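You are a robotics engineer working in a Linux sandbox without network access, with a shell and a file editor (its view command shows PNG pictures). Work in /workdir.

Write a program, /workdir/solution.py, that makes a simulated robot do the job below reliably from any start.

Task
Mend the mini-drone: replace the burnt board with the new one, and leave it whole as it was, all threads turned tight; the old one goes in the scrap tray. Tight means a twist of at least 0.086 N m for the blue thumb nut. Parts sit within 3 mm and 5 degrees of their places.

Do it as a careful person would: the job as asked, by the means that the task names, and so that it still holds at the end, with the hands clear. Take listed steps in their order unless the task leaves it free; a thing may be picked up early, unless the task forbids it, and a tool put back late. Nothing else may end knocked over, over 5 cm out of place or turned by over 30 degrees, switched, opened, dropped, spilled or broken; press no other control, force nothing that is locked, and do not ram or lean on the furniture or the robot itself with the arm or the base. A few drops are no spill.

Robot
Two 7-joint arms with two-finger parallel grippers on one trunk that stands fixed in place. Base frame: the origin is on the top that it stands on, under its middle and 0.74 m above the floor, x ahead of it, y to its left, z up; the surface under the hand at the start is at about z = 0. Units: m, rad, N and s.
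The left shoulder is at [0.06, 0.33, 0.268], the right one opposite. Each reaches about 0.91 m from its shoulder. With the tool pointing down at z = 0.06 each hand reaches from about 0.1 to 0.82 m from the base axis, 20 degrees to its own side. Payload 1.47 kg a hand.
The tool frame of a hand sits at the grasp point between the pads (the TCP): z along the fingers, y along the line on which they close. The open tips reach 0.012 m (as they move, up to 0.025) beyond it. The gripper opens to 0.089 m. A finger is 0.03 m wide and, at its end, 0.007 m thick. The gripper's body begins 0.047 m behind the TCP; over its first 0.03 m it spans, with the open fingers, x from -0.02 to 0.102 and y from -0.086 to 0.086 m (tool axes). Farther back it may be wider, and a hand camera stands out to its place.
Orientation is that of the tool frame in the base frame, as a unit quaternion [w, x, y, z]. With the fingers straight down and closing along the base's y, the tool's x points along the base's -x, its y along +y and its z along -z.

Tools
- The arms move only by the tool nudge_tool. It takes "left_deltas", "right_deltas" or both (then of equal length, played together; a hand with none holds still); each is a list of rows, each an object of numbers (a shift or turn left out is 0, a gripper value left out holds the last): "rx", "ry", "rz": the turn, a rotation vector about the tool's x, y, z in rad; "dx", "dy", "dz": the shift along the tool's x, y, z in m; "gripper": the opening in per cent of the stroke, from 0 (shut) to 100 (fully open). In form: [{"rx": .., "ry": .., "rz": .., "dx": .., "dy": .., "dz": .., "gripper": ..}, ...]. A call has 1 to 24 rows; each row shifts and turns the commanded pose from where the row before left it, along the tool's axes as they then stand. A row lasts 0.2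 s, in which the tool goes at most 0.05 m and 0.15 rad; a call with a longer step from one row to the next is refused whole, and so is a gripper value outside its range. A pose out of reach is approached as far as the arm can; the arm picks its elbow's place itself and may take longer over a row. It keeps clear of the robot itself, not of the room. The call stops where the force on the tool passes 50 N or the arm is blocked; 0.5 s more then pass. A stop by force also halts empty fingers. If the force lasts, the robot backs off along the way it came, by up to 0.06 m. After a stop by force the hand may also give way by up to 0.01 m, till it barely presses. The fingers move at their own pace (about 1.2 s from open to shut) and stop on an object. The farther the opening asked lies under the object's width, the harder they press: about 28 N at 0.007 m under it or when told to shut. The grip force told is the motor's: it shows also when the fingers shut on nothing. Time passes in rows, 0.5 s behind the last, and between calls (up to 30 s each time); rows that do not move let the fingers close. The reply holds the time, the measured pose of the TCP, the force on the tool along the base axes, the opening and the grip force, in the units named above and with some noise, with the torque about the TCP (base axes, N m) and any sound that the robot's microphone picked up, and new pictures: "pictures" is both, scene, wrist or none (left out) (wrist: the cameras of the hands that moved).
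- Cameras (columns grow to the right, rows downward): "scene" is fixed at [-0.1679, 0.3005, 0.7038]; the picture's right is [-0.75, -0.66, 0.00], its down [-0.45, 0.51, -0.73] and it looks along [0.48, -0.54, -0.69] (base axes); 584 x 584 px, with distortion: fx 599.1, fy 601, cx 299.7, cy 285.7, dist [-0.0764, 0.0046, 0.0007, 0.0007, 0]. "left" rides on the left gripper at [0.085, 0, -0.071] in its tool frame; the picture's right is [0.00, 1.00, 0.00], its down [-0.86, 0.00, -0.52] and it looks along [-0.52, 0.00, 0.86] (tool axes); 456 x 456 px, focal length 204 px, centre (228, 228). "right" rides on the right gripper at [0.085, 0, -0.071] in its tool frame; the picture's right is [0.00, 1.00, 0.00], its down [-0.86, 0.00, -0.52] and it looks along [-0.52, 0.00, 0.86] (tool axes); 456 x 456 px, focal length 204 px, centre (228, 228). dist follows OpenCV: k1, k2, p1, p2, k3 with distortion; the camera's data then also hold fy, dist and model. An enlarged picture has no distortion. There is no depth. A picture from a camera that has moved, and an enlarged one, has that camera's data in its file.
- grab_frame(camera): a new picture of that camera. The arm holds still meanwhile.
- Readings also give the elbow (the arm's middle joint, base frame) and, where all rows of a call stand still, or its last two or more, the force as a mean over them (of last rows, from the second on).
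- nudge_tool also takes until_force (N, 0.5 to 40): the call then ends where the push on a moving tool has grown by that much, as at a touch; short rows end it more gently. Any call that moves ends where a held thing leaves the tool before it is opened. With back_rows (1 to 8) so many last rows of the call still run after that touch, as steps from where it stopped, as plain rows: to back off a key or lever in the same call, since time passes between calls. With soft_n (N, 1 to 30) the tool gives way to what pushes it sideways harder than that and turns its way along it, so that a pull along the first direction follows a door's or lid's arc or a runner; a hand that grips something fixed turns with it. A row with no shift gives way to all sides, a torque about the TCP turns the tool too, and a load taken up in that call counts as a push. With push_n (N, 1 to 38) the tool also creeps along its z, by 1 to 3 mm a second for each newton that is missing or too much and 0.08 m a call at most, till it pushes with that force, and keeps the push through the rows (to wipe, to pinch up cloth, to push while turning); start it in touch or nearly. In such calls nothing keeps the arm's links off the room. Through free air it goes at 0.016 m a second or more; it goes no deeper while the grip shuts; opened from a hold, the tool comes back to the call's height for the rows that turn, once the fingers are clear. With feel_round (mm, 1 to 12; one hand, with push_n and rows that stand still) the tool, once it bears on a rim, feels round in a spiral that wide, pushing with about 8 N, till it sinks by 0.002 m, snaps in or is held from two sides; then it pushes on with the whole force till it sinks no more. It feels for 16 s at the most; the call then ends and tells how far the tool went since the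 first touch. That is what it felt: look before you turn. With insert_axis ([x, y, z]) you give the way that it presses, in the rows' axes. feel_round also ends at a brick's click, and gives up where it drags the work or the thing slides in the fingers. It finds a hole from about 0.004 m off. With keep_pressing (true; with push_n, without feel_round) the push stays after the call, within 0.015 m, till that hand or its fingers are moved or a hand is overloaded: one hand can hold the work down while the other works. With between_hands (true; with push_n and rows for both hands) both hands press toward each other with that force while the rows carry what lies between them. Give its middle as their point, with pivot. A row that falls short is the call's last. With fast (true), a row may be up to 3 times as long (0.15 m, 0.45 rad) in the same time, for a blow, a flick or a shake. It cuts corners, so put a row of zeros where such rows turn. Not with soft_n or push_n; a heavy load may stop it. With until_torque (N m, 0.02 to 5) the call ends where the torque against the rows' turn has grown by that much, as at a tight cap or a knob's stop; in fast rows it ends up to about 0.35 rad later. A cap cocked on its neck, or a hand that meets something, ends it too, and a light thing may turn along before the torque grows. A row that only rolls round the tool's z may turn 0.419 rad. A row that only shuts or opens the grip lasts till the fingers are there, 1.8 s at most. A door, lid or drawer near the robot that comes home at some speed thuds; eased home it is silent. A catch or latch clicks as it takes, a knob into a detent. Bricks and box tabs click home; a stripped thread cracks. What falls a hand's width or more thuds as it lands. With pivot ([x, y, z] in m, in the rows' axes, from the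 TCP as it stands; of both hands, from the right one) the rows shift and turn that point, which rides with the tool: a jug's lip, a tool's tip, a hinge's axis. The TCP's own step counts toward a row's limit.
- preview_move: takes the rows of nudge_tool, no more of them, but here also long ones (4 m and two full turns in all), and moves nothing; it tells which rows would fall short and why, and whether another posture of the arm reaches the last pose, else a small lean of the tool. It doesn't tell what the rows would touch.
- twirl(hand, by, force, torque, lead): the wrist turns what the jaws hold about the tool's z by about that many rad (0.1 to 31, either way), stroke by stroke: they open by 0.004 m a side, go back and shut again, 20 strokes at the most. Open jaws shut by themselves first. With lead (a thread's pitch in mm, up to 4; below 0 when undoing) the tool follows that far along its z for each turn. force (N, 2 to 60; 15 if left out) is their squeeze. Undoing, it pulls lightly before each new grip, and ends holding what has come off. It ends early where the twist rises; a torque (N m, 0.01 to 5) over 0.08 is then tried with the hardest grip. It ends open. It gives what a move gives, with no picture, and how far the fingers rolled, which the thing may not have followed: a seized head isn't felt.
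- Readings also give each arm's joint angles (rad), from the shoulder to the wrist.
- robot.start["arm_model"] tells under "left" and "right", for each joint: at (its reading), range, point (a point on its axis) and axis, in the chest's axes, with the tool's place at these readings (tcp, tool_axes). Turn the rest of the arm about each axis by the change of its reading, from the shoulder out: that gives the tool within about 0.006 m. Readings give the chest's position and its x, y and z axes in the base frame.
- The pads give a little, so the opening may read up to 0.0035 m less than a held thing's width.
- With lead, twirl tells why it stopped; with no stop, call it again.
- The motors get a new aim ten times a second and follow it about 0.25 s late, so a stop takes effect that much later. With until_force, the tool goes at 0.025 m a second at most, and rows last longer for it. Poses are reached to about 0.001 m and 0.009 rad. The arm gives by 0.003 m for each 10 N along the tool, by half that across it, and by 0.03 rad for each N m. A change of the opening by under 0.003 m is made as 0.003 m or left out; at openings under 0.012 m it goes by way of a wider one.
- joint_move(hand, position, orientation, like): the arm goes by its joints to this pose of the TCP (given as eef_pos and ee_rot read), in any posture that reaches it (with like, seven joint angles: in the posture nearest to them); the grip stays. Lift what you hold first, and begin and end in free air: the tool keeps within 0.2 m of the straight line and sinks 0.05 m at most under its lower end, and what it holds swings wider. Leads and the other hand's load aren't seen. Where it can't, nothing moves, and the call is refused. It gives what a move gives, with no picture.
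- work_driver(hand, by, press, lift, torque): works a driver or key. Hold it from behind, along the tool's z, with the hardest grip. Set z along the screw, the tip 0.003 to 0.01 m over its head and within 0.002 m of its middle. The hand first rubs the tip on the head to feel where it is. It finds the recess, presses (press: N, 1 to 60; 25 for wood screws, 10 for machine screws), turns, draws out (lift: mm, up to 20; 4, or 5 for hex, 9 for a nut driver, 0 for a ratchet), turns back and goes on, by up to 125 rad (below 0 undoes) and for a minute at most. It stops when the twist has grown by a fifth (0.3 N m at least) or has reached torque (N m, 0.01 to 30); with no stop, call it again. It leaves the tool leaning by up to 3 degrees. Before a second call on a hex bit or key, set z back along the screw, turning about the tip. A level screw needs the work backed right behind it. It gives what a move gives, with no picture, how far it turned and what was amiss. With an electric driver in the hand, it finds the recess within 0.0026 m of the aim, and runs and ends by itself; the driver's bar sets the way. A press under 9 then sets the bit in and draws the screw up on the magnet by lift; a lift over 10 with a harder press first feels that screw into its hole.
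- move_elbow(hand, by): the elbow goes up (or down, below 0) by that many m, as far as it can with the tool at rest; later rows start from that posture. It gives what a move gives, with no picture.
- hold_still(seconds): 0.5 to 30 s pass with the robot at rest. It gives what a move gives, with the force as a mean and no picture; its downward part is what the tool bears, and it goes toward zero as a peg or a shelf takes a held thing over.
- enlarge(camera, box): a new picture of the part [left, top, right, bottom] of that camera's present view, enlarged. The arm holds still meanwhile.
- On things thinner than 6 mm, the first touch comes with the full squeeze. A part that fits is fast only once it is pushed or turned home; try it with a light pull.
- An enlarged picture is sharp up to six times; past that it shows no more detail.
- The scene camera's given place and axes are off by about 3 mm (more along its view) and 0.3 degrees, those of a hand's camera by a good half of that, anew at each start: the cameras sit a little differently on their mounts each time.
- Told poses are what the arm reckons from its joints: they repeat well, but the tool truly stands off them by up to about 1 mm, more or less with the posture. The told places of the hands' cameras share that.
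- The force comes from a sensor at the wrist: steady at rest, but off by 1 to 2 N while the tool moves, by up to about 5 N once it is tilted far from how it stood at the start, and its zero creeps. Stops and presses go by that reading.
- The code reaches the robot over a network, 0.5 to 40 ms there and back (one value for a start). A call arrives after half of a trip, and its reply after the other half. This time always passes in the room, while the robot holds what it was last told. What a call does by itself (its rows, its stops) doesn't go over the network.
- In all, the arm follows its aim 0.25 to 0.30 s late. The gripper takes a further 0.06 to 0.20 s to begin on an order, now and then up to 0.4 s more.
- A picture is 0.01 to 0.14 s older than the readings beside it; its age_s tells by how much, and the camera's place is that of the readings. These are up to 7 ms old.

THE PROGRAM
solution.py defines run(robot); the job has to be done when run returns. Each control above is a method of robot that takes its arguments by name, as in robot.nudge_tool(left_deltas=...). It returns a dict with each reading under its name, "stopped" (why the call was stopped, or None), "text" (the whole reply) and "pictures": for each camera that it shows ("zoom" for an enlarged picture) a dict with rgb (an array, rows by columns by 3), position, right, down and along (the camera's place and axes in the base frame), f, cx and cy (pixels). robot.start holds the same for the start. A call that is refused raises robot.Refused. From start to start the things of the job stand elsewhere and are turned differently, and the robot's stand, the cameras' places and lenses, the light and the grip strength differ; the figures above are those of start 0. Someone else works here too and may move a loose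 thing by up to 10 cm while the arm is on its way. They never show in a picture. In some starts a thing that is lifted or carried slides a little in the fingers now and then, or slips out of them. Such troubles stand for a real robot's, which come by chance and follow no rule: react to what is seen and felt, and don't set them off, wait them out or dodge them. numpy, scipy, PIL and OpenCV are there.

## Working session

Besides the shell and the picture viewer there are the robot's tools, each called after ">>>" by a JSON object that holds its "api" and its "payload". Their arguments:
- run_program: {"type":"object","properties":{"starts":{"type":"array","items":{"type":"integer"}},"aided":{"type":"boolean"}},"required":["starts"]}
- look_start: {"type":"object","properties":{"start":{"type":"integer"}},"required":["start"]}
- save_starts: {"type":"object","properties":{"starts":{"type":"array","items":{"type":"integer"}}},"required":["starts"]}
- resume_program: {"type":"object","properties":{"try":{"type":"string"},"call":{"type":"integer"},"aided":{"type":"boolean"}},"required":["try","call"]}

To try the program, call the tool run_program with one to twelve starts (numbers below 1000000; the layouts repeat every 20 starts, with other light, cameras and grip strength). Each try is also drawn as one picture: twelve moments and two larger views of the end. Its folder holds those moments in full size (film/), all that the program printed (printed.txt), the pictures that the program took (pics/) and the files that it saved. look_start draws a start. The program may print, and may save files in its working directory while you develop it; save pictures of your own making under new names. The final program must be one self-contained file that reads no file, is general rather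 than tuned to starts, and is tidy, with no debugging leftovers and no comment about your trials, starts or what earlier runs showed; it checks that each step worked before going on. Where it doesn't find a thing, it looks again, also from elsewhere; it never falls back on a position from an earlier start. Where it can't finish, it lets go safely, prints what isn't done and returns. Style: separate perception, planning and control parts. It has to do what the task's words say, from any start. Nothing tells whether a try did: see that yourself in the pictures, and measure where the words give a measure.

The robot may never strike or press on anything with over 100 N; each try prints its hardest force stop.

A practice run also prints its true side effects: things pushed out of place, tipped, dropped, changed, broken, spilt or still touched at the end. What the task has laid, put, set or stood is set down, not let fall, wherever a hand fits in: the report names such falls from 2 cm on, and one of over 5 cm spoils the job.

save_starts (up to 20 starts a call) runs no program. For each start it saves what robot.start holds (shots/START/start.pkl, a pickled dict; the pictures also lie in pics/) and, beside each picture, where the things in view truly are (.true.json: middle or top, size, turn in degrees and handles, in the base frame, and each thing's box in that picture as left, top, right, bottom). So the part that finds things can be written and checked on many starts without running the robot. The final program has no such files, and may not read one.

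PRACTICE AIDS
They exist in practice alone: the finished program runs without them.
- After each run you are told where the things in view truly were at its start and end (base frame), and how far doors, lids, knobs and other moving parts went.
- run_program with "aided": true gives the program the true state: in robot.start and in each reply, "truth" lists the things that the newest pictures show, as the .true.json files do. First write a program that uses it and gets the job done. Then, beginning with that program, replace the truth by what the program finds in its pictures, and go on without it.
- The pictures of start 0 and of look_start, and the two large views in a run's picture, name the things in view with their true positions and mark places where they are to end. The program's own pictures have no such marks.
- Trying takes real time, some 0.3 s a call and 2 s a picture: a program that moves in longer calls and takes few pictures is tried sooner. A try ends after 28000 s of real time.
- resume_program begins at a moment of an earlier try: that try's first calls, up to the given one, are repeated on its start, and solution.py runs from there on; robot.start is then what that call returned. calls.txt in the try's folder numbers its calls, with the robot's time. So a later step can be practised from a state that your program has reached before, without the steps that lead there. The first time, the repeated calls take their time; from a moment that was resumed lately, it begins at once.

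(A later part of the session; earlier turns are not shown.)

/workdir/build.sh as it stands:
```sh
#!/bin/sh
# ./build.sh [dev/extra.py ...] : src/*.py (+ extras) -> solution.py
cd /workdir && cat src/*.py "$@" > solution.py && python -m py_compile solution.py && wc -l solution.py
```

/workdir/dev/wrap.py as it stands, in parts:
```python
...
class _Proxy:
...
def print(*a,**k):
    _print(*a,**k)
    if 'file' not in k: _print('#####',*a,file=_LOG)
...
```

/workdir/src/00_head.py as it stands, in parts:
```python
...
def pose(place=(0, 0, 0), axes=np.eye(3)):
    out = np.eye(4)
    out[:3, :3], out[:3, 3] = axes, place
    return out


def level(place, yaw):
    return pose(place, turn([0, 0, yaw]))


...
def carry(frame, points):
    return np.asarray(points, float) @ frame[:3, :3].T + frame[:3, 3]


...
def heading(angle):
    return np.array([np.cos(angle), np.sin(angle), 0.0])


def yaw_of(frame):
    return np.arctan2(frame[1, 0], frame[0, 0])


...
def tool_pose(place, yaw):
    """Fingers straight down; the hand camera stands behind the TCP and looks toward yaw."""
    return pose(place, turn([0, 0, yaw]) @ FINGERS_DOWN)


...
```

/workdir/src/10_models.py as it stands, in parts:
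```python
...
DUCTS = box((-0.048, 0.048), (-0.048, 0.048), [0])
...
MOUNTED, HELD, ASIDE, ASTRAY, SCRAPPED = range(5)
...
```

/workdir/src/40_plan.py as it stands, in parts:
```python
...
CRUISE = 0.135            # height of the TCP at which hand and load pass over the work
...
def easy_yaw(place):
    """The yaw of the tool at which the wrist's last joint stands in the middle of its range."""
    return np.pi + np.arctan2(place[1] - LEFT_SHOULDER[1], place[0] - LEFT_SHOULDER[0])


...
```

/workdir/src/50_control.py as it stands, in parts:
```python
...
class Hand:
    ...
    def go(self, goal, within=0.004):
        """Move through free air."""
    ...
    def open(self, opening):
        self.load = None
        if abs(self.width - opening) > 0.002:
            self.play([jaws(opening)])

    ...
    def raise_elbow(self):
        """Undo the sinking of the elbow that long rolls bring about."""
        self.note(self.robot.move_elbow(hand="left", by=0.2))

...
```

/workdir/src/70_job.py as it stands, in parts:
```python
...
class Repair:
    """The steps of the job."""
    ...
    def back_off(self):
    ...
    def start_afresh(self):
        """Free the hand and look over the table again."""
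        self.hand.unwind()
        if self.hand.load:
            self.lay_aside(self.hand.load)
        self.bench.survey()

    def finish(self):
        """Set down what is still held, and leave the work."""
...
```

```bash
cd /workdir && grep -v "fit board\|truth\|^    go" runs/058_start237/log.txt | cut -c1-210 | sed -n 8,125p
```

```text
7 grab_frame {'camera': 'left'}
    survey ('[184.5 -128.0 33.0] y-172.5 t0.0', '[277.6 -303.4 12.0] y87.0 t0.0', '[280.0 58.7 8.0] y3.9 t0.0')
8 move_ 0  {'hand': 'left', 'by': 0.2} t=330.8 [0.3305, -0.0802, 0.3298] q7 0.984 [1.1, 0.0, -0.1, 1.7, 0.0, 1.4, 1.0] E [0.094, 0.2749, 0.559] w 0.0889 F [-0.4, 0.8, -0.2] T [-0.12, -0.05, 0.01] left hand out 
9 preview 5 ok
10 nudge 14   t=334.1 [0.2098, -0.2434, 0.1145] q7 1.283 E [0.1, 0.142, 0.4948] w 0.0889 F [-0.25, 0.48, -0.33] T [-0.1, -0.03, 0.0] 
11 enlarge {'camera': 'left', 'box': [164, 77, 290, 203]}
12 nudge 7   t=336.0 [0.2696, -0.2435, 0.114] q7 1.183 w 0.0889 F [-0.03, 0.52, -0.59] T [-0.07, -0.08, 0.0] 
13 enlarge {'camera': 'left', 'box': [174, 153, 280, 259]}
    on_edge None
14 preview 4 ok
15 nudge 11   t=368.8 [0.2096, -0.2445, 0.2297] q7 1.3 w 0.0889 F [-0.52, 0.88, -0.34] T [-0.15, -0.04, -0.01] 
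16 enlarge {'camera': 'left', 'box': [104, 18, 347, 261]}
17 nudge 7   t=370.7 [0.2693, -0.2434, 0.2297] q7 1.199 w 0.0889 F [0.08, 0.68, -0.21] T [-0.1, -0.02, 0.0] 
18 enlarge {'camera': 'left', 'box': [124, 103, 329, 308]}
    colours_near [[311.0, -190.0], [309.0, -167.0]]
19 preview 3 ok
20 nudge 10   t=373.3 [0.2509, -0.1903, 0.1139] q7 1.182 w 0.0889 F [-0.26, 0.67, -0.53] T [-0.12, -0.05, -0.01] 
21 enlarge {'camera': 'left', 'box': [163, 76, 289, 202]}
22 nudge 7   t=375.2 [0.311, -0.19, 0.1137] q7 1.075 w 0.0889 F [0.3, 0.89, -0.21] T [-0.12, 0.0, -0.01] 
23 enlarge {'camera': 'left', 'box': [173, 153, 280, 260]}
    on_edge (array([ 314.3373, -183.3429,   20.75  ]), array([-0.9981, -0.058 ,  0.0208]))
24 preview 6 ok
25 nudge 17   t=409.2 [0.2773, -0.2439, 0.1417] q7 -0.29 E [0.1489, 0.1483, 0.487] w 0.0889 F [-0.2, 0.85, -0.26] T [-0.14, -0.04, 0.0] 
26 enlarge {'camera': 'left', 'box': [130, 43, 324, 237]}
27 nudge 7   t=411.1 [0.2777, -0.3029, 0.1414] q7 -0.278 w 0.0889 F [-0.15, 0.63, -0.29] T [-0.12, -0.02, 0.0] 
28 enlarge {'camera': 'left', 'box': [145, 123, 309, 287]}
    fit tray 2 from [277.6 -303.4 0.0] y87.0 t0.0 to [279.2 -299.5 0.0] y87.1 t0.0 0.56 
    find_tray [279.2 -299.5 0.0] y87.1 t0.0
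29 preview 3 ok
30 nudge 11   t=413.9 [0.3139, -0.1228, 0.1311] q7 -0.471 w 0.0889 F [-0.02, 0.79, -0.47] T [-0.13, 0.04, -0.01] 
31 enlarge {'camera': 'left', 'box': [163, 75, 289, 201]}
32 nudge 7   t=415.8 [0.3141, -0.1831, 0.1309] q7 -0.401 w 0.0889 F [-0.29, 0.86, -0.39] T [-0.13, -0.06, -0.01] 
33 enlarge {'camera': 'left', 'box': [173, 152, 279, 258]}
    on_edge (array([ 312.6977, -183.2607,   19.25  ]), array([-0.9967, -0.079 ,  0.0208]))
34 preview 6 ok
35 nudge 1 [52]  t=447.4 [0.3142, -0.1832, 0.1308] q7 -0.401 w 0.0456 F [-0.23, 0.93, -0.41] T [-0.12, -0.03, 0.0] 
36 nudge 18   t=451.5 [0.3053, -0.1838, 0.0925] q7 -1.773 E [0.1782, 0.183, 0.4977] w 0.0456 F [0.0, 0.93, -0.4] T [-0.12, 0.02, 0.0] 
37 hold_ 0  {'seconds': 0.5} t=452.5 [0.3053, -0.1838, 0.0925] q7 -1.773 E [0.1779, 0.1819, 0.498] w 0.0456 F [0.02, 0.94, -0.37] T [-0.15, 0.0, 0.0] 
    weight 0.27
38 nudge 6   t=454.2 [0.3054, -0.1842, 0.0654] q7 -1.758 w 0.0456 F [-0.08, 0.77, -0.57] T [-0.15, -0.01, 0.0] 
39 nudge 19  {'until_force': 3.0} t=458.5 [0.3065, -0.1845, 0.0371] q7 -1.742 E [0.192, 0.1651, 0.4779] w 0.0456 F [-0.2, 0.9, -0.3] T [-0.13, -0.03, 0.0] 
    held_as [-10.7759  -0.      17.9481] 88.8
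40 nudge 1 [0]  t=459.9 [0.3065, -0.1846, 0.0373] q7 -1.742 w 0.0346 F [-0.18, 0.99, 0.01] T [-0.18, 0.0, 0.0] 
41 enlarge {'camera': 'left', 'box': [174, 226, 280, 332]}
    check_grip (inf, array([-10.7759,  -0.    ,  17.9481]), np.float64(88.8))
42 nudge 6   t=461.6 [0.3059, -0.1845, 0.0771] q7 -1.773 w 0.0346 F [-0.6, 0.9, -0.6] T [-0.14, -0.08, 0.0] 
43 enlarge {'camera': 'left', 'box': [174, 226, 280, 332]}
    check_grip (inf, array([-10.7759,  -0.    ,  17.9481]), np.float64(88.8))
44 preview 7 ok
45 nudge 24   t=468.2 [0.3833, -0.2157, 0.0695] q7 -2.292 E [0.2961, 0.247, 0.4301] w 0.0346 F [-0.02, 0.76, -0.73] T [-0.11, 0.02, 0.02] 
46 nudge 1   t=469.0 [0.3834, -0.2157, 0.0696] q7 -2.292 w 0.0346 F [0.0, 0.75, -0.44] T [-0.11, 0.0, 0.06] 
47 enlarge {'camera': 'left', 'box': [174, 226, 280, 332]}
    check_grip (inf, array([-10.7759,  -0.    ,  17.9481]), np.float64(88.8))
48 nudge 7  {'until_force': 6} t=470.9 [0.3838, -0.2151, 0.0398] q7 -2.339 [0.2, 0.9, 0.7, 1.8, 1.1, 0.6, -2.3] w 0.0346 F [0.0, 0.9, -0.3] T [-0.1, 0.0, 0.05] 
49 nudge 5   t=472.5 [0.384, -0.2154, 0.0371] q7 -2.344 w 0.0346 F [-0.07, 0.83, -0.35] T [-0.1, 0.01, 0.04] 
50 nudge 12  {'until_force': 3.0} t=475.0 [0.3845, -0.2154, 0.0271] q7 -2.358 w 0.0346 F [0.1, 0.7, 0.5] T [-0.08, 0.03, 0.01] stopped in row 10 (left hand): the force on the tool changed by as much as was aske
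    lower 1.96
51 nudge 1 [52]  t=476.1 [0.3845, -0.2154, 0.027] q7 -2.358 w 0.0464 F [0.27, 0.7, -0.12] T [-0.07, 0.02, -0.01] 
52 nudge 4   t=477.4 [0.3991, -0.1829, 0.0449] q7 -2.347 w 0.0464 F [-0.1, 1.0, -0.5] T [-0.13, 0.01, 0.06] 
53 grab_frame {'camera': 'left'}
#####   laid 3 [([379.0, -227.0, 5.0], 154.0, 180)] 53
54 move_ 0  {'hand': 'left', 'by': 0.2} t=478.6 [0.399, -0.183, 0.0452] q7 -2.452 [0.5, 0.8, 0.2, 1.8, 1.4, 0.9, -2.5] E [0.2579, 0.199, 0.447] w 0.0464 F [-0.4, 0.9, -0.1] T [-0.08, -0.03, 0.09] left hand out 
55 preview 5 ok
56 nudge 16   t=482.4 [0.4044, -0.1732, 0.1144] q7 -1.124 E [0.1569, 0.1481, 0.4829] w 0.0464 F [-0.02, 0.83, -0.61] T [-0.17, 0.01, 0.0] 
57 enlarge {'camera': 'left', 'box': [164, 77, 290, 203]}
58 nudge 7   t=484.3 [0.3794, -0.2268, 0.1145] q7 -1.031 w 0.0464 F [-0.12, 0.59, -0.47] T [-0.11, -0.04, 0.0] 
59 enlarge {'camera': 'left', 'box': [174, 152, 280, 258]}
60 preview 6 ok
61 nudge 18   t=500.7 [0.379, -0.2259, 0.081] q7 0.396 E [0.1289, 0.0981, 0.4409] w 0.0464 F [0.13, 0.83, -0.37] T [-0.14, 0.03, 0.0] 
62 hold_ 0  {'seconds': 0.5} t=501.7 [0.379, -0.2259, 0.081] q7 0.396 E [0.1289, 0.0981, 0.4409] w 0.0464 F [0.11, 0.98, -0.09] T [-0.18, -0.01, 0.0] 
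    weight -0.28
63 enlarge {'camera': 'left', 'box': [189, 186, 266, 263]}
64 nudge 7   t=503.7 [0.3781, -0.2267, 0.0381] q7 0.387 w 0.0464 F [-0.15, 0.74, -0.35] T [-0.13, -0.02, 0.0] 
65 nudge 8  {'until_force': 3.0} t=505.8 [0.3786, -0.2268, 0.0264] q7 0.384 w 0.0464 F [0.0, 0.9, -0.5] T [-0.14, -0.01, 0.01] 
    held_as [ 0.0678 -0.     26.398 ] 0.1
66 nudge 1 [0]  t=507.1 [0.3787, -0.2269, 0.0264] q7 0.384 w 0.0346 F [0.01, 0.71, -0.27] T [-0.12, 0.0, 0.0] 
67 enlarge {'camera': 'left', 'box': [174, 217, 280, 323]}
    check_grip (0.0, array([ 0.0678, -0.    , 26.398 ]), np.float64(0.1))
68 nudge 6   t=508.9 [0.3788, -0.2262, 0.0667] q7 0.401 w 0.0346 F [-0.3, 1.0, -0.3] T [-0.16, -0.05, 0.0] 
69 enlarge {'camera': 'left', 'box': [174, 217, 281, 324]}
    check_grip (0.01, array([ 0.0678, -0.    , 26.398 ]), np.float64(0.1))
70 preview 4 ok
71 nudge 14   t=512.3 [0.2573, -0.2469, 0.1426] q7 -0.105 E [0.0937, 0.1309, 0.487] w 0.0346 F [-0.2, 1.28, -0.31] T [-0.18, -0.03, 0.0] 
72 enlarge {'camera': 'left', 'box': [129, 42, 323, 236]}
    fit tray 1 from [277.6 -303.4 0.0] y87.0 t0.0 to [279.2 -300.1 0.0] y87.2 t0.0 0.89 
    find_tray [279.2 -300.1 0.0] y87.2 t0.0
73 enlarge {'camera': 'left', 'box': [174, 217, 281, 324]}
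    check_grip (0.04, array([ 0.0678, -0.    , 26.398 ]), np.float64(0.1))
74 preview 3 ok
75 nudge 11   t=515.2 [0.2792, -0.2999, 0.0561] q7 -0.483 w 0.0346 F [-0.15, 0.84, -0.32] T [-0.16, -0.08, 0.0] 
76 nudge 21  {'until_force': 3.0} t=519.8 [0.279, -0.2998, 0.0303] q7 -0.483 E [0.123, 0.0729, 0.404] w 0.0346 F [-0.2, 1.1, 0.4] T [-0.21, -0.02, 0.0] stopped in row 21 (left hand): the force on the tool chang
    lower -0.1
77 nudge 1 [52]  t=520.9 [0.2791, -0.2997, 0.0302] q7 -0.483 w 0.046 F [-0.24, 1.19, -0.07] T [-0.22, -0.03, 0.0] 
78 nudge 4   t=522.2 [0.2793, -0.3001, 0.0706] q7 -0.476 w 0.046 F [-0.6, 1.3, -0.4] T [-0.19, -0.09, 0.0] 
79 preview 4 ok
80 nudge 9   t=524.6 [0.2821, -0.2395, 0.1186] q7 -0.506 w 0.046 F [-0.26, 0.85, -0.35] T [-0.08, -0.02, 0.0] 
81 enlarge {'camera': 'left', 'box': [164, 76, 290, 202]}
82 nudge 7   t=526.5 [0.2793, -0.2996, 0.118] q7 -0.471 w 0.046 F [-0.07, 0.5, -0.43] T [-0.08, -0.04, -0.01] 
83 enlarge {'camera': 'left', 'box': [174, 153, 280, 259]}
84 preview 4 ok
85 nudge 8   t=540.4 [0.2805, -0.2432, 0.1417] q7 -0.503 w 0.046 F [-0.18, 0.96, -0.44] T [-0.11, -0.02, 0.0] 
86 enlarge {'camera': 'left', 'box': [129, 42, 323, 236]}
87 nudge 7   t=542.3 [0.2777, -0.3033, 0.1423] q7 -0.454 w 0.046 F [-0.33, 0.73, -0.17] T [-0.11, -0.02, 0.0] 
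88 enlarge {'camera': 'left', 'box': [145, 124, 308, 287]}
    fit tray 2 from [277.6 -303.4 0.0] y87.0 t0.0 to [279.4 -299.3 0.0] y87.1 t0.0 0.58 
    find_tray [279.4 -299.3 0.0] y87.1 t0.0
##### scrapped 88
89 nudge 1 [61]  t=543.5 [0.2777, -0.3033, 0.1423] q7 -0.454 w 0.054 F [-0.26, 0.76, -0.22] T [-0.11, -0.03, 0.0] 
90 nudge 2   t=544.4 [0.2776, -0.3033, 0.1423] q7 -0.454 w 0.054 F [-0.25, 0.76, -0.22] T [-0.11, -0.04, 0.0] 
91 nudge 1 [100]  t=545.7 [0.2776, -0.3033, 0.1423] q7 -0.454 w 0.0889 F [-0.28, 0.77, -0.23] T [-0.09, -0.04, 0.01] 
92 nudge 6   t=547.4 [0.2772, -0.3039, 0.1992] q7 -0.44 w 0.0889 F [-0.4, 1.0, -0.5] T [-0.16, -0.06, -0.01] 
```

```bash
cd /workdir && cat > dev/x18.py <<'E'

def run(robot):
    rng=np.random.default_rng(int(abs(robot.start['pictures']['scene']['position'][0])*1e7))
    robot=_Proxy(robot); repair=Repair(robot); hand,bench=repair.hand,repair.bench
    part=bench.new_board
    def attempt(name,action,*parts,most=4):
        for k in range(most):
            try:
                if k: repair.back_off()
                hand.raise_elbow()
                if k and k%2==0: repair.start_afresh()
                action(*parts); return True
            except (Trouble,robot.Refused) as t: print(' ',name,t,_N[0])
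        return False
    def truth():
        r=robot.grab_frame(camera='left')
        return [(*np.round(np.array(t['centre'])*1e3).astype(int).tolist(),'t',t['tilt']) for t in r['truth'] if t['name']==part.name]
    la=repair.lay_aside
    def lay(p):
        la(p); print('  laid',truth(),_N[0])
    repair.lay_aside=lay
    attempt('look',repair.look_over); attempt('take',repair.take_square,part)
    for trial in range(5):
        a=rng.choice([-1,1])*rng.uniform(0.2,1.9)
        ducts=carry(bench.drone,DUCTS); duct=ducts[np.argmax(ducts@heading(a))]
        place=duct+rng.uniform(0.03,0.062)*heading(a); place[2]=CRUISE
        hand.go(tool_pose(place,easy_yaw(place)+rng.uniform(-1.5,1.5)),within=0.03)
        hand.open(0.05); part.state,part.pose=ASTRAY,level([*hand.pose[:2,3],0],yaw_of(hand.pose@hand.grip))
        robot.hold_still(seconds=1.0); print('drop',truth(),_N[0])
        if not attempt('recover',repair.take_square,part): print('LOST',truth()); break
    repair.finish()
E
./build.sh dev/wrap.py dev/x18.py
```

```text
2093 solution.py
```

>>> {"api": "run_program", "payload": {"starts": [0,2,3,5,6,7,8,10,12,13,15,17], "aided": true}}

```text
start 0: the program ran to its end; ended at 387 s after 203 calls; force stops 0; side effects: none; picture: runs/059_start0/film.png
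truly, at the start (base frame, m): ducted frame middle [0.204, -0.113, 0.03], turned -78.0 degrees; new board middle [0.353, -0.087, 0.005], turned 112.0 degrees; drone canopy middle [0.205, -0.113, 0.043], turned -78.0 degrees; blue thumb nut middle [0.174, -0.119, 0.059], turned -78.0 degrees; blue thumb nut middle [0.235, -0.106, 0.059], turned -78.0 degrees; burnt board middle [0.205, -0.113, 0.038], turned -78.0 degrees; scrap tray top [0.23, -0.3, 0.004], turned -93.0 degrees; scrap tray middle [0.23, -0.3, 0.011], turned -93.0 degrees; mini-drone leaflet middle [0.525, -0.149, 0.133], turned -94.0 degrees; lithium cell middle [0.381, 0.193, 0.041], turned -90.0 degrees; lithium cell middle [0.329, 0.193, 0.041], turned -90.0 degrees; lithium cell middle [0.381, 0.245, 0.041], turned -90.0 degrees; spares pad middle [0.23, 0.06, 0.004], turned -86.0 degrees; lithium cell middle [0.329, 0.245, 0.041], turned -90.0 degrees; cell stand middle [0.355, 0.245, 0.009], turned -90.0 degrees; lithium cell middle [0.381, 0.297, 0.041], turned -90.0 degrees
truly, at the end (base frame, m): ducted frame middle [0.201, -0.115, 0.03], turned -78.0 degrees; new board middle [0.325, -0.206, 0.005], turned -136.0 degrees; drone canopy middle [0.202, -0.115, 0.043], turned -78.0 degrees; blue thumb nut middle [0.172, -0.121, 0.059], turned -78.0 degrees; blue thumb nut middle [0.233, -0.108, 0.059], turned -78.0 degrees; burnt board middle [0.202, -0.115, 0.038], turned -78.0 degrees; scrap tray top [0.23, -0.3, 0.004], turned -93.0 degrees; mini-drone leaflet middle [0.525, -0.149, 0.133], turned -94.0 degrees; scrap tray middle [0.23, -0.3, 0.011], turned -93.0 degrees; spares pad middle [0.23, 0.06, 0.004], turned -86.0 degrees; lithium cell middle [0.381, 0.193, 0.041], turned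 -90.0 degrees
drop [(245, 10, 24, 't', 30)] 45
drop [(298, -160, 36, 't', 6)] 66
drop [(364, -217, 5, 't', 180)] 87
  laid [(330, 74, 5, 't', 0)] 124
drop [(314, 85, 5, 't', 0)] 144
drop [(164, -205, 36, 't', 5)] 175
  laid [(325, -206, 5, 't', 0)] 202

start 2: the program ran to its end; ended at 272 s after 118 calls; force stops 0; side effects: none; picture: runs/059_start2/film.png
truly, at the start (base frame, m): ducted frame middle [0.352, -0.105, 0.03], turned -82.0 degrees; new board middle [0.176, -0.166, 0.005], turned 26.0 degrees; drone canopy middle [0.353, -0.105, 0.043], turned -82.0 degrees; blue thumb nut middle [0.322, -0.109, 0.059], turned -82.0 degrees; blue thumb nut middle [0.384, -0.1, 0.059], turned -82.0 degrees; burnt board middle [0.353, -0.105, 0.038], turned -82.0 degrees; scrap tray top [0.23, -0.3, 0.004], turned -93.0 degrees; mini-drone leaflet middle [0.569, -0.115, 0.133], turned -90.0 degrees; lithium cell middle [0.381, 0.193, 0.041], turned -90.0 degrees; lithium cell middle [0.329, 0.193, 0.041], turned -90.0 degrees; lithium cell middle [0.381, 0.245, 0.041], turned -90.0 degrees; lithium cell middle [0.329, 0.245, 0.041], turned -90.0 degrees; cell stand middle [0.355, 0.245, 0.009], turned -90.0 degrees; spares pad middle [0.23, 0.06, 0.004], turned -86.0 degrees; lithium cell middle [0.381, 0.297, 0.041], turned -90.0 degrees; lithium cell middle [0.329, 0.297, 0.041], turned -90.0 degrees
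truly, at the end (base frame, m): ducted frame middle [0.363, -0.115, 0.03], turned -93.0 degrees; new board middle [0.457, -0.218, 0.005], turned 2.0 degrees; drone canopy middle [0.364, -0.115, 0.043], turned -93.0 degrees; blue thumb nut middle [0.333, -0.113, 0.059], turned -93.0 degrees; blue thumb nut middle [0.395, -0.116, 0.059], turned -93.0 degrees; scrap tray top [0.23, -0.3, 0.004], turned -93.0 degrees; mini-drone leaflet middle [0.57, -0.115, 0.133], turned -90.0 degrees; scrap tray middle [0.23, -0.3, 0.011], turned -93.0 degrees; spares pad middle [0.23, 0.06, 0.004], turned -86.0 degrees; lithium cell middle [0.329, 0.193, 0.041], turned -90.0 degrees
drop [(470, -195, 16, 't', 131)] 44
  recover the fingers met something by the new board 57
  recover the fingers met something by the new board 73
  recover the fingers met something by the new board 96
  recover the fingers met something by the new board 113
LOST []

start 3: the program ran to its end; ended at 641 s after 331 calls; force stops 0; side effects: none; picture: runs/059_start3/film.png
truly, at the start (base frame, m): ducted frame middle [0.237, -0.117, 0.03], turned -91.0 degrees; drone canopy middle [0.238, -0.117, 0.043], turned -91.0 degrees; blue thumb nut middle [0.207, -0.117, 0.059], turned -91.0 degrees; blue thumb nut middle [0.269, -0.118, 0.059], turned -91.0 degrees; burnt board middle [0.238, -0.117, 0.038], turned -91.0 degrees; scrap tray top [0.23, -0.3, 0.004], turned -93.0 degrees; mini-drone leaflet middle [0.509, -0.219, 0.133], turned -77.0 degrees; scrap tray middle [0.23, -0.3, 0.011], turned -93.0 degrees; lithium cell middle [0.381, 0.193, 0.041], turned -90.0 degrees; lithium cell middle [0.329, 0.193, 0.041], turned -90.0 degrees; lithium cell middle [0.381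, 0.245, 0.041], turned -90.0 degrees; spares pad middle [0.217, 0.087, 0.004], turned -102.0 degrees; lithium cell middle [0.329, 0.245, 0.041], turned -90.0 degrees; cell stand middle [0.355, 0.245, 0.009], turned -90.0 degrees
truly, at the end (base frame, m): ducted frame middle [0.237, -0.117, 0.03], turned -91.0 degrees; new board middle [0.337, -0.26, 0.005], turned -178.0 degrees; drone canopy middle [0.238, -0.117, 0.043], turned -91.0 degrees; blue thumb nut middle [0.207, -0.117, 0.059], turned -91.0 degrees; blue thumb nut middle [0.269, -0.118, 0.059], turned -91.0 degrees; scrap tray top [0.23, -0.3, 0.004], turned -93.0 degrees; mini-drone leaflet middle [0.509, -0.219, 0.133], turned -77.0 degrees; scrap tray middle [0.23, -0.3, 0.011], turned -93.0 degrees; spares pad middle [0.217, 0.087, 0.004], turned -102.0 degrees
drop [(314, -187, 36, 't', 5)] 44
drop [(262, 44, 17, 't', 90)] 65
  laid [(327, 140, 5, 't', 0)] 102
  laid [(336, -259, 5, 't', 0)] 129
drop [(317, -181, 36, 't', 4)] 150
drop [(334, 22, 5, 't', 180)] 171
  laid [(139, 97, 17, 't', 90)] 208
  laid [(137, 98, 5, 't', 0)] 232
drop [(307, 19, 5, 't', 180)] 252
  laid [(524, 171, 17, 't', 90)] 279
  laid [(504, 161, 5, 't', 0)] 303
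  laid [(337, -260, 5, 't', 0)] 330

start 5: the program ran to its end; ended at 559 s after 337 calls; force stops 0; side effects: none; picture: runs/059_start5/film.png
truly, at the start (base frame, m): ducted frame middle [0.211, -0.162, 0.03], turned -98.0 degrees; new board middle [0.458, -0.169, 0.005], turned -76.0 degrees; drone canopy middle [0.212, -0.162, 0.043], turned -98.0 degrees; blue thumb nut middle [0.181, -0.158, 0.059], turned -98.0 degrees; blue thumb nut middle [0.243, -0.166, 0.059], turned -98.0 degrees; burnt board middle [0.212, -0.162, 0.038], turned -98.0 degrees; scrap tray top [0.28, -0.35, 0.004], turned -93.0 degrees; scrap tray middle [0.28, -0.35, 0.011], turned -93.0 degrees; mini-drone leaflet middle [0.61, -0.151, 0.133], turned -89.0 degrees; lithium cell middle [0.431, 0.143, 0.041], turned -90.0 degrees; lithium cell middle [0.379, 0.143, 0.041], turned -90.0 degrees; lithium cell middle [0.431, 0.195, 0.041], turned -90.0 degrees; spares pad middle [0.28, 0.01, 0.004], turned -86.0 degrees; lithium cell middle [0.379, 0.195, 0.041], turned -90.0 degrees; cell stand middle [0.405, 0.195, 0.009], turned -90.0 degrees; lithium cell middle [0.431, 0.247, 0.041], turned -90.0 degrees
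truly, at the end (base frame, m): ducted frame middle [0.204, -0.137, 0.03], turned -92.0 degrees; new board middle [0.179, 0.002, 0.005], turned 30.0 degrees; drone canopy middle [0.205, -0.137, 0.043], turned -92.0 degrees; blue thumb nut middle [0.174, -0.136, 0.059], turned -92.0 degrees; blue thumb nut middle [0.236, -0.139, 0.059], turned -92.0 degrees; burnt board middle [0.204, -0.137, 0.038], turned -92.0 degrees; scrap tray top [0.28, -0.35, 0.004], turned -93.0 degrees; spares pad middle [0.279, 0.017, 0.004], turned -85.0 degrees; brass thumb nut middle [0.237, 0.16, 0.012], turned 90.0 degrees; red socket cap middle [0.293, 0.16, 0.014], turned -90.0 degrees; small parts board middle [0.265, 0.195, 0.01], turned -90.0 degrees; lithium cell middle [0.379, 0.143, 0.041], turned -90.0 degrees; brass thumb nut middle [0.237, 0.23, 0.012], turned 90.0 degrees; purple fuse middle [0.293, 0.23, 0.024], turned -90.0 degrees; lithium cell middle [0.431, 0.143, 0.041], turned -90.0 degrees; cell stand middle [0.405, 0.195, 0.009], turned -90.0 degrees
drop [(309, -52, 5, 't', 180)] 46
  laid [(377, 11, 17, 't', 90)] 72
  recover the arm didn't get through: stopped in row 16 (left hand): the arm was blocked; the commanded pose is now the measured one 90
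  laid [(355, -217, 5, 't', 0)] 112
drop [(288, -248, 35, 't', 0)] 138
drop [(292, -61, 5, 't', 0)] 159
  laid [(357, -206, 5, 't', 0)] 185
drop [(271, -239, 28, 't', 37)] 205
  recover the fingers met something by the new board 220
  recover the fingers met something by the new board 237
  recover the fingers met something by the new board 259
  laid [(378, -8, 5, 't', 0)] 289
drop [(286, -77, 36, 't', 5)] 309
  laid [(179, 2, 5, 't', 0)] 336

start 6: the program ran to its end; ended at 869 s after 624 calls; force stops 0; side effects: none; picture: runs/059_start6/film.png
truly, at the start (base frame, m): ducted frame middle [0.236, -0.102, 0.03], turned -89.0 degrees; new board middle [0.374, -0.105, 0.005], turned 124.0 degrees; drone canopy middle [0.237, -0.102, 0.043], turned -89.0 degrees; blue thumb nut middle [0.206, -0.103, 0.059], turned -89.0 degrees; blue thumb nut middle [0.268, -0.102, 0.059], turned -89.0 degrees; burnt board middle [0.237, -0.102, 0.038], turned -89.0 degrees; scrap tray top [0.23, -0.3, 0.004], turned -93.0 degrees; mini-drone leaflet middle [0.548, -0.091, 0.133], turned -86.0 degrees; lithium cell middle [0.381, 0.193, 0.041], turned -90.0 degrees; scrap tray middle [0.23, -0.3, 0.011], turned -93.0 degrees; lithium cell middle [0.329, 0.193, 0.041], turned -90.0 degrees; spares pad middle [0.23, 0.06, 0.004], turned -86.0 degrees; cell stand middle [0.355, 0.245, 0.009], turned -90.0 degrees; red socket cap middle [0.243, 0.21, 0.014], turned -90.0 degrees; small parts board middle [0.215, 0.245, 0.01], turned -90.0 degrees
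truly, at the end (base frame, m): 
drop [(316, -329, 5, 't', 0)] 45
drop [(328, 67, 5, 't', 180)] 86
  laid [] 122
  laid [(358, -196, 5, 't', 180)] 147
  laid [] 172
  laid [(358, -196, 5, 't', 180)] 197
  laid [] 222
  recover the new board can't be taken square 223
  laid [] 252
  laid [(358, -196, 5, 't', 180)] 277
  laid [(358, -196, 5, 't', 180)] 302
  laid [(358, -196, 5, 't', 180)] 327
  laid [(358, -196, 5, 't', 180)] 352
  recover the new board can't be taken square 353
  laid [(358, -196, 5, 't', 180)] 388
  laid [(358, -196, 5, 't', 180)] 413
  laid [] 438
  laid [(359, -196, 5, 't', 180)] 463
  laid [(358, -197, 5, 't', 180)] 488
  recover the new board can't be taken square 489
  laid [(358, -196, 5, 't', 180)] 518
  laid [] 543
  laid [] 568
  laid [(357, -196, 5, 't', 180)] 593
  laid [] 618
  recover the new board can't be taken square 619
LOST []

start 7: the program ran to its end; ended at 385 s after 226 calls; force stops 0; side effects: none; picture: runs/059_start7/film.png
truly, at the start (base frame, m): ducted frame middle [0.267, -0.113, 0.03], turned -101.0 degrees; new board middle [0.399, 0.062, 0.005], turned 116.0 degrees; drone canopy middle [0.268, -0.113, 0.043], turned -101.0 degrees; blue thumb nut middle [0.237, -0.107, 0.059], turned -101.0 degrees; blue thumb nut middle [0.298, -0.119, 0.059], turned -101.0 degrees; burnt board middle [0.268, -0.113, 0.038], turned -101.0 degrees; scrap tray top [0.28, -0.3, 0.004], turned -93.0 degrees; mini-drone leaflet middle [0.568, -0.152, 0.133], turned -82.0 degrees; lithium cell middle [0.431, 0.193, 0.041], turned -90.0 degrees; scrap tray middle [0.28, -0.3, 0.011], turned -93.0 degrees; lithium cell middle [0.379, 0.193, 0.041], turned -90.0 degrees; spares pad middle [0.28, 0.06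, 0.004], turned -86.0 degrees; lithium cell middle [0.431, 0.245, 0.041], turned -90.0 degrees; lithium cell middle [0.379, 0.245, 0.041], turned -90.0 degrees; cell stand middle [0.405, 0.245, 0.009], turned -90.0 degrees; red socket cap middle [0.293, 0.21, 0.014], turned -90.0 degrees
truly, at the end (base frame, m): ducted frame middle [0.263, -0.101, 0.03], turned -98.0 degrees; new board middle [0.409, -0.039, 0.005], turned 113.0 degrees; drone canopy middle [0.264, -0.101, 0.043], turned -98.0 degrees; blue thumb nut middle [0.234, -0.097, 0.059], turned -98.0 degrees; blue thumb nut middle [0.295, -0.106, 0.059], turned -98.0 degrees; burnt board middle [0.264, -0.102, 0.038], turned -98.0 degrees; scrap tray top [0.28, -0.3, 0.004], turned -93.0 degrees; mini-drone leaflet middle [0.568, -0.152, 0.133], turned -82.0 degrees; spares pad middle [0.28, 0.06, 0.004], turned -86.0 degrees; lithium cell middle [0.431, 0.193, 0.041], turned -90.0 degrees; lithium cell middle [0.379, 0.193, 0.041], turned -90.0 degrees; lithium cell middle [0.431, 0.245, 0.041], turned -90.0 degrees; lithium cell middle [0.379, 0.245, 0.041], turned -90.0 degrees; red socket cap middle [0.293, 0.21, 0.014], turned -90.0 degrees; cell stand middle [0.405, 0.245, 0.009], turned -90.0 degrees; scrap tray middle [0.28, -0.3, 0.011], turned -93.0 degrees
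drop [(324, -209, 35, 't', 0)] 46
drop [(346, 103, 5, 't', 0)] 67
drop [(349, -43, 35, 't', 6)] 98
drop [(286, -231, 12, 't', 29)] 119
  recover the fingers met something by the new board 134
  recover the fingers met something by the new board 150
  recover the arm didn't get through: out of reach 172
drop [(309, -196, 36, 't', 5)] 198
  laid [(409, -39, 5, 't', 0)] 225

start 8: the program ran to its end; ended at 780 s after 394 calls; force stops 0; side effects: none; picture: runs/059_start8/film.png
truly, at the start (base frame, m): ducted frame middle [0.288, -0.127, 0.03], turned -93.0 degrees; new board middle [0.148, 0.02, 0.013], turned -42.0 degrees; drone canopy middle [0.289, -0.127, 0.043], turned -93.0 degrees; blue thumb nut middle [0.258, -0.126, 0.059], turned -93.0 degrees; blue thumb nut middle [0.32, -0.129, 0.059], turned -93.0 degrees; burnt board middle [0.289, -0.127, 0.038], turned -93.0 degrees; scrap tray top [0.23, -0.3, 0.004], turned -93.0 degrees; mini-drone leaflet middle [0.564, -0.056, 0.133], turned -91.0 degrees; lithium cell middle [0.381, 0.193, 0.041], turned -90.0 degrees; lithium cell middle [0.329, 0.193, 0.041], turned -90.0 degrees; lithium cell middle [0.381, 0.245, 0.041], turned -90.0 degrees; scrap tray middle [0.23, -0.3, 0.011], turned -93.0 degrees; lithium cell middle [0.329, 0.245, 0.041], turned -90.0 degrees; cell stand middle [0.355, 0.245, 0.009], turned -90.0 degrees; spares pad middle [0.167, 0.046, 0.004], turned -93.0 degrees; lithium cell middle [0.381, 0.297, 0.041], turned -90.0 degrees
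truly, at the end (base frame, m): ducted frame middle [0.288, -0.127, 0.03], turned -93.0 degrees; new board middle [0.378, 0.003, 0.005], turned 147.0 degrees; drone canopy middle [0.289, -0.127, 0.043], turned -93.0 degrees; blue thumb nut middle [0.258, -0.126, 0.059], turned -93.0 degrees; blue thumb nut middle [0.32, -0.129, 0.059], turned -93.0 degrees; burnt board middle [0.289, -0.127, 0.038], turned -93.0 degrees; scrap tray top [0.23, -0.3, 0.004], turned -93.0 degrees; mini-drone leaflet middle [0.569, -0.056, 0.133], turned -91.0 degrees; lithium cell middle [0.381, 0.193, 0.041], turned -90.0 degrees; lithium cell middle [0.329, 0.193, 0.041], turned -90.0 degrees; lithium cell middle [0.381, 0.245, 0.041], turned -90.0 degrees; spares pad middle [0.167, 0.046, 0.004], turned -93.0 degrees; lithium cell middle [0.329, 0.245, 0.041], turned -90.0 degrees; red socket cap middle [0.243, 0.21, 0.014], turned -90.0 degrees; cell stand middle [0.355, 0.245, 0.009], turned -90.0 degrees; lithium cell middle [0.329, 0.297, 0.041], turned -90.0 degrees
drop [(445, -57, 5, 't', 180)] 44
  recover the new board slipped out of the fingers 78
  laid [(411, 92, 5, 't', 0)] 109
drop [(254, 24, 5, 't', 180)] 130
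  laid [(418, 66, 17, 't', 90)] 169
  laid [(417, 86, 5, 't', 0)] 193
drop [(348, 12, 5, 't', 180)] 213
  laid [(419, 56, 17, 't', 90)] 240
  laid [(402, 13, 5, 't', 0)] 265
drop [(422, 5, 5, 't', 180)] 285
  laid [(417, 85, 17, 't', 90)] 312
  laid [(417, 66, 5, 't', 0)] 336
drop [(444, -37, 5, 't', 0)] 356
  laid [(378, 3, 5, 't', 0)] 393

start 10: the program ran to its end; ended at 776 s after 392 calls; force stops 0; side effects: none; picture: runs/059_start10/film.png
truly, at the start (base frame, m): ducted frame middle [0.244, -0.125, 0.03], turned -84.0 degrees; new board middle [0.104, 0.06, 0.005], turned 97.0 degrees; drone canopy middle [0.245, -0.125, 0.043], turned -84.0 degrees; blue thumb nut middle [0.214, -0.128, 0.059], turned -84.0 degrees; blue thumb nut middle [0.276, -0.121, 0.059], turned -84.0 degrees; burnt board middle [0.245, -0.125, 0.038], turned -84.0 degrees; scrap tray top [0.23, -0.3, 0.004], turned -93.0 degrees; mini-drone leaflet middle [0.541, -0.186, 0.133], turned -87.0 degrees; spares pad middle [0.23, 0.06, 0.004], turned -86.0 degrees; lithium cell middle [0.381, 0.193, 0.041], turned -90.0 degrees; scrap tray middle [0.23, -0.3, 0.011], turned -93.0 degrees; lithium cell middle [0.329, 0.193, 0.041], turned -90.0 degrees; lithium cell middle [0.381, 0.245, 0.041], turned -90.0 degrees; lithium cell middle [0.329, 0.245, 0.041], turned -90.0 degrees; red socket cap middle [0.243, 0.21, 0.014], turned -90.0 degrees; cell stand middle [0.355, 0.245, 0.009], turned -90.0 degrees
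truly, at the end (base frame, m): ducted frame middle [0.241, -0.129, 0.03], turned -85.0 degrees; new board middle [0.358, -0.237, 0.005], turned -146.0 degrees; drone canopy middle [0.242, -0.129, 0.043], turned -85.0 degrees; blue thumb nut middle [0.211, -0.132, 0.059], turned -85.0 degrees; blue thumb nut middle [0.273, -0.126, 0.059], turned -85.0 degrees; scrap tray top [0.23, -0.3, 0.004], turned -93.0 degrees; mini-drone leaflet middle [0.541, -0.186, 0.133], turned -87.0 degrees; scrap tray middle [0.23, -0.3, 0.011], turned -93.0 degrees; spares pad middle [0.23, 0.06, 0.004], turned -86.0 degrees
drop [(412, -25, 5, 't', 180)] 44
  laid [(326, 117, 17, 't', 90)] 83
  laid [(325, 119, 5, 't', 0)] 107
drop [(295, -41, 36, 't', 5)] 128
drop [(421, -202, 5, 't', 180)] 149
  laid [(326, 118, 17, 't', 90)] 187
  laid [(326, 111, 5, 't', 0)] 211
drop [(319, 63, 5, 't', 180)] 231
  laid [(326, 108, 17, 't', 90)] 268
  laid [(325, 106, 5, 't', 0)] 292
drop [(178, 11, 9, 't', 164)] 313
  laid [(325, 108, 17, 't', 90)] 341
  laid [(326, 111, 5, 't', 0)] 365
  laid [(358, -237, 5, 't', 0)] 391

start 12: the program ran to its end; ended at 664 s after 372 calls; force stops 0; side effects: none; picture: runs/059_start12/film.png
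truly, at the start (base frame, m): ducted frame middle [0.229, -0.12, 0.03], turned -98.0 degrees; new board middle [0.223, 0.056, 0.013], turned -39.0 degrees; drone canopy middle [0.23, -0.12, 0.043], turned -98.0 degrees; blue thumb nut middle [0.199, -0.116, 0.059], turned -98.0 degrees; blue thumb nut middle [0.261, -0.125, 0.059], turned -98.0 degrees; burnt board middle [0.23, -0.12, 0.038], turned -98.0 degrees; scrap tray top [0.23, -0.3, 0.004], turned -93.0 degrees; mini-drone leaflet middle [0.501, -0.173, 0.133], turned -104.0 degrees; scrap tray middle [0.23, -0.3, 0.011], turned -93.0 degrees; lithium cell middle [0.381, 0.193, 0.041], turned -90.0 degrees; lithium cell middle [0.329, 0.193, 0.041], turned -90.0 degrees; lithium cell middle [0.381, 0.245, 0.041], turned -90.0 degrees; lithium cell middle [0.329, 0.245, 0.041], turned -90.0 degrees; spares pad middle [0.185, 0.088, 0.004], turned -93.0 degrees; cell stand middle [0.355, 0.245, 0.009], turned -90.0 degrees; red socket cap middle [0.243, 0.21, 0.014], turned -90.0 degrees
truly, at the end (base frame, m): ducted frame middle [0.228, -0.12, 0.03], turned -98.0 degrees; new board middle [0.367, -0.08, 0.005], turned -87.0 degrees; drone canopy middle [0.229, -0.121, 0.043], turned -98.0 degrees; blue thumb nut middle [0.198, -0.116, 0.059], turned -98.0 degrees; blue thumb nut middle [0.259, -0.125, 0.059], turned -98.0 degrees; burnt board middle [0.229, -0.121, 0.038], turned -98.0 degrees; scrap tray top [0.23, -0.3, 0.004], turned -93.0 degrees; mini-drone leaflet middle [0.501, -0.173, 0.133], turned -104.0 degrees; spares pad middle [0.185, 0.088, 0.004], turned -93.0 degrees; lithium cell middle [0.329, 0.193, 0.041], turned -90.0 degrees; scrap tray middle [0.23, -0.3, 0.011], turned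 -93.0 degrees; red socket cap middle [0.243, 0.21, 0.014], turned -90.0 degrees; cell stand middle [0.355, 0.245, 0.009], turned -90.0 degrees; brass thumb nut middle [0.187, 0.21, 0.012], turned 90.0 degrees; small parts board middle [0.215, 0.245, 0.01], turned -90.0 degrees; purple fuse middle [0.243, 0.28, 0.024], turned -90.0 degrees
drop [(418, -28, 17, 't', 90)] 44
  laid [(294, 108, 5, 't', 0)] 81
drop [(322, -66, 36, 't', 6)] 102
drop [(310, -53, 34, 't', 22)] 123
  recover there is no room for the new board 200
  laid [(501, 187, 5, 't', 0)] 249
drop [(189, -30, 37, 't', 5)] 271
drop [(373, -44, 5, 't', 180)] 292
  laid [(348, 129, 17, 't', 90)] 320
  laid [(295, 127, 5, 't', 0)] 344
  laid [(367, -80, 5, 't', 0)] 371

start 13: the program ran to its end; ended at 280 s after 95 calls; force stops 0; side effects: none; picture: runs/059_start13/film.png
truly, at the start (base frame, m): ducted frame middle [0.19, -0.119, 0.03], turned -78.0 degrees; new board middle [0.272, 0.136, 0.013], turned 5.0 degrees; drone canopy middle [0.191, -0.119, 0.043], turned -78.0 degrees; blue thumb nut middle [0.16, -0.126, 0.059], turned -78.0 degrees; blue thumb nut middle [0.221, -0.113, 0.059], turned -78.0 degrees; burnt board middle [0.191, -0.119, 0.038], turned -78.0 degrees; scrap tray top [0.23, -0.3, 0.004], turned -93.0 degrees; scrap tray middle [0.23, -0.3, 0.011], turned -93.0 degrees; mini-drone leaflet middle [0.459, -0.155, 0.133], turned -88.0 degrees; lithium cell middle [0.381, 0.193, 0.041], turned -90.0 degrees; lithium cell middle [0.329, 0.193, 0.041], turned -90.0 degrees; spares pad middle [0.264, 0.091, 0.004], turned -71.0 degrees; lithium cell middle [0.381, 0.245, 0.041], turned -90.0 degrees; lithium cell middle [0.329, 0.245, 0.041], turned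 -90.0 degrees; cell stand middle [0.355, 0.245, 0.009], turned -90.0 degrees; lithium cell middle [0.381, 0.297, 0.041], turned -90.0 degrees
truly, at the end (base frame, m): ducted frame middle [0.19, -0.119, 0.03], turned -78.0 degrees; new board middle [0.255, -0.229, 0.017], turned 32.0 degrees; drone canopy middle [0.191, -0.119, 0.043], turned -78.0 degrees; blue thumb nut middle [0.16, -0.126, 0.059], turned -78.0 degrees; blue thumb nut middle [0.221, -0.113, 0.059], turned -78.0 degrees; burnt board middle [0.191, -0.119, 0.038], turned -78.0 degrees; scrap tray top [0.23, -0.3, 0.004], turned -93.0 degrees; scrap tray middle [0.23, -0.3, 0.011], turned -93.0 degrees; mini-drone leaflet middle [0.459, -0.155, 0.133], turned -88.0 degrees; spares pad middle [0.264, 0.091, 0.004], turned -71.0 degrees
drop [(255, -229, 17, 't', 90)] 44
  recover the new board is out of reach 60
  recover the new board is out of reach 69
  recover the new board is out of reach 83
  recover the new board is out of reach 91
LOST [(255, -229, 17, 't', 90)]

start 15: the program ran to its end; ended at 464 s after 259 calls; force stops 0; side effects: none; picture: runs/059_start15/film.png
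truly, at the start (base frame, m): ducted frame middle [0.211, -0.156, 0.03], turned -88.0 degrees; new board middle [0.398, -0.119, 0.005], turned 22.0 degrees; drone canopy middle [0.212, -0.156, 0.043], turned -88.0 degrees; blue thumb nut middle [0.181, -0.158, 0.059], turned -88.0 degrees; blue thumb nut middle [0.243, -0.155, 0.059], turned -88.0 degrees; burnt board middle [0.212, -0.156, 0.038], turned -88.0 degrees; scrap tray top [0.28, -0.35, 0.004], turned -93.0 degrees; scrap tray middle [0.28, -0.35, 0.011], turned -93.0 degrees; mini-drone leaflet middle [0.611, -0.158, 0.133], turned -90.0 degrees; spares pad middle [0.28, 0.01, 0.004], turned -86.0 degrees; lithium cell middle [0.379, 0.143, 0.041], turned -90.0 degrees; lithium cell middle [0.431, 0.143, 0.041], turned -90.0 degrees; lithium cell middle [0.379, 0.195, 0.041], turned -90.0 degrees; lithium cell middle [0.431, 0.195, 0.041], turned -90.0 degrees; red socket cap middle [0.293, 0.16, 0.014], turned -90.0 degrees; cell stand middle [0.405, 0.195, 0.009], turned -90.0 degrees
truly, at the end (base frame, m): ducted frame middle [0.179, -0.145, 0.03], turned -88.0 degrees; new board middle [0.248, -0.218, 0.028], turned 83.0 degrees; drone canopy middle [0.18, -0.145, 0.043], turned -88.0 degrees; blue thumb nut middle [0.149, -0.146, 0.059], turned -88.0 degrees; blue thumb nut middle [0.211, -0.144, 0.059], turned -102.0 degrees; burnt board middle [0.181, -0.145, 0.038], turned -88.0 degrees; scrap tray top [0.28, -0.35, 0.004], turned -93.0 degrees; spares pad middle [0.28, 0.01, 0.004], turned -86.0 degrees; scrap tray middle [0.28, -0.35, 0.011], turned -93.0 degrees; lithium cell middle [0.379, 0.143, 0.041], turned -90.0 degrees; red socket cap middle [0.293, 0.16, 0.014], turned -90.0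 degrees; lithium cell middle [0.431, 0.143, 0.041], turned -90.0 degrees; mini-drone leaflet middle [0.611, -0.158, 0.133], turned -90.0 degrees; small parts board middle [0.265, 0.195, 0.01], turned -90.0 degrees; lithium cell middle [0.379, 0.195, 0.041], turned -90.0 degrees; lithium cell middle [0.431, 0.195, 0.041], turned -90.0 degrees
drop [(381, -78, 5, 't', 180)] 44
  laid [(439, -70, 17, 't', 90)] 88
  laid [(368, -194, 5, 't', 0)] 113
  recover the new board slipped out of the fingers 134
drop [(269, -238, 36, 't', 6)] 158
drop [(280, -228, 28, 't', 46)] 179
  recover the fingers met something by the new board 193
  recover the fingers met something by the new board 212
  recover the fingers met something by the new board 235
  recover the fingers met something by the new board 252
LOST [(247, -222, 28, 't', 50)]

start 17: the program ran to its end; ended at 266 s after 156 calls; force stops 0; side effects: none; picture: runs/059_start17/film.png
truly, at the start (base frame, m): ducted frame middle [0.189, -0.127, 0.03], turned -86.0 degrees; new board middle [0.161, 0.077, 0.005], turned -124.0 degrees; drone canopy middle [0.19, -0.127, 0.043], turned -86.0 degrees; blue thumb nut middle [0.159, -0.129, 0.059], turned -86.0 degrees; blue thumb nut middle [0.221, -0.125, 0.059], turned -86.0 degrees; burnt board middle [0.19, -0.127, 0.038], turned -86.0 degrees; scrap tray top [0.28, -0.3, 0.004], turned -93.0 degrees; scrap tray middle [0.28, -0.3, 0.011], turned -93.0 degrees; mini-drone leaflet middle [0.582, -0.128, 0.133], turned -93.0 degrees; spares pad middle [0.28, 0.06, 0.004], turned -86.0 degrees; lithium cell middle [0.379, 0.193, 0.041], turned -90.0 degrees; lithium cell middle [0.431, 0.193, 0.041], turned -90.0 degrees; lithium cell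 middle [0.379, 0.245, 0.041], turned -90.0 degrees; lithium cell middle [0.431, 0.245, 0.041], turned -90.0 degrees; red socket cap middle [0.293, 0.21, 0.014], turned -90.0 degrees
truly, at the end (base frame, m): ducted frame middle [0.189, -0.127, 0.03], turned -86.0 degrees; new board middle [0.325, -0.195, 0.005], turned -110.0 degrees; drone canopy middle [0.19, -0.127, 0.043], turned -86.0 degrees; blue thumb nut middle [0.159, -0.129, 0.059], turned -86.0 degrees; blue thumb nut middle [0.221, -0.125, 0.059], turned -86.0 degrees; burnt board middle [0.19, -0.127, 0.038], turned -86.0 degrees; scrap tray top [0.28, -0.3, 0.004], turned -93.0 degrees; scrap tray middle [0.28, -0.3, 0.011], turned -93.0 degrees; mini-drone leaflet middle [0.582, -0.128, 0.133], turned -93.0 degrees; spares pad middle [0.28, 0.06, 0.004], turned -86.0 degrees
drop [(258, -56, 36, 't', 5)] 44
drop [(264, -56, 36, 't', 5)] 65
drop [(253, -207, 36, 't', 5)] 86
drop [(255, -198, 36, 't', 5)] 107
drop [(236, -42, 36, 't', 6)] 128
  laid [(325, -195, 5, 't', 0)] 155
```

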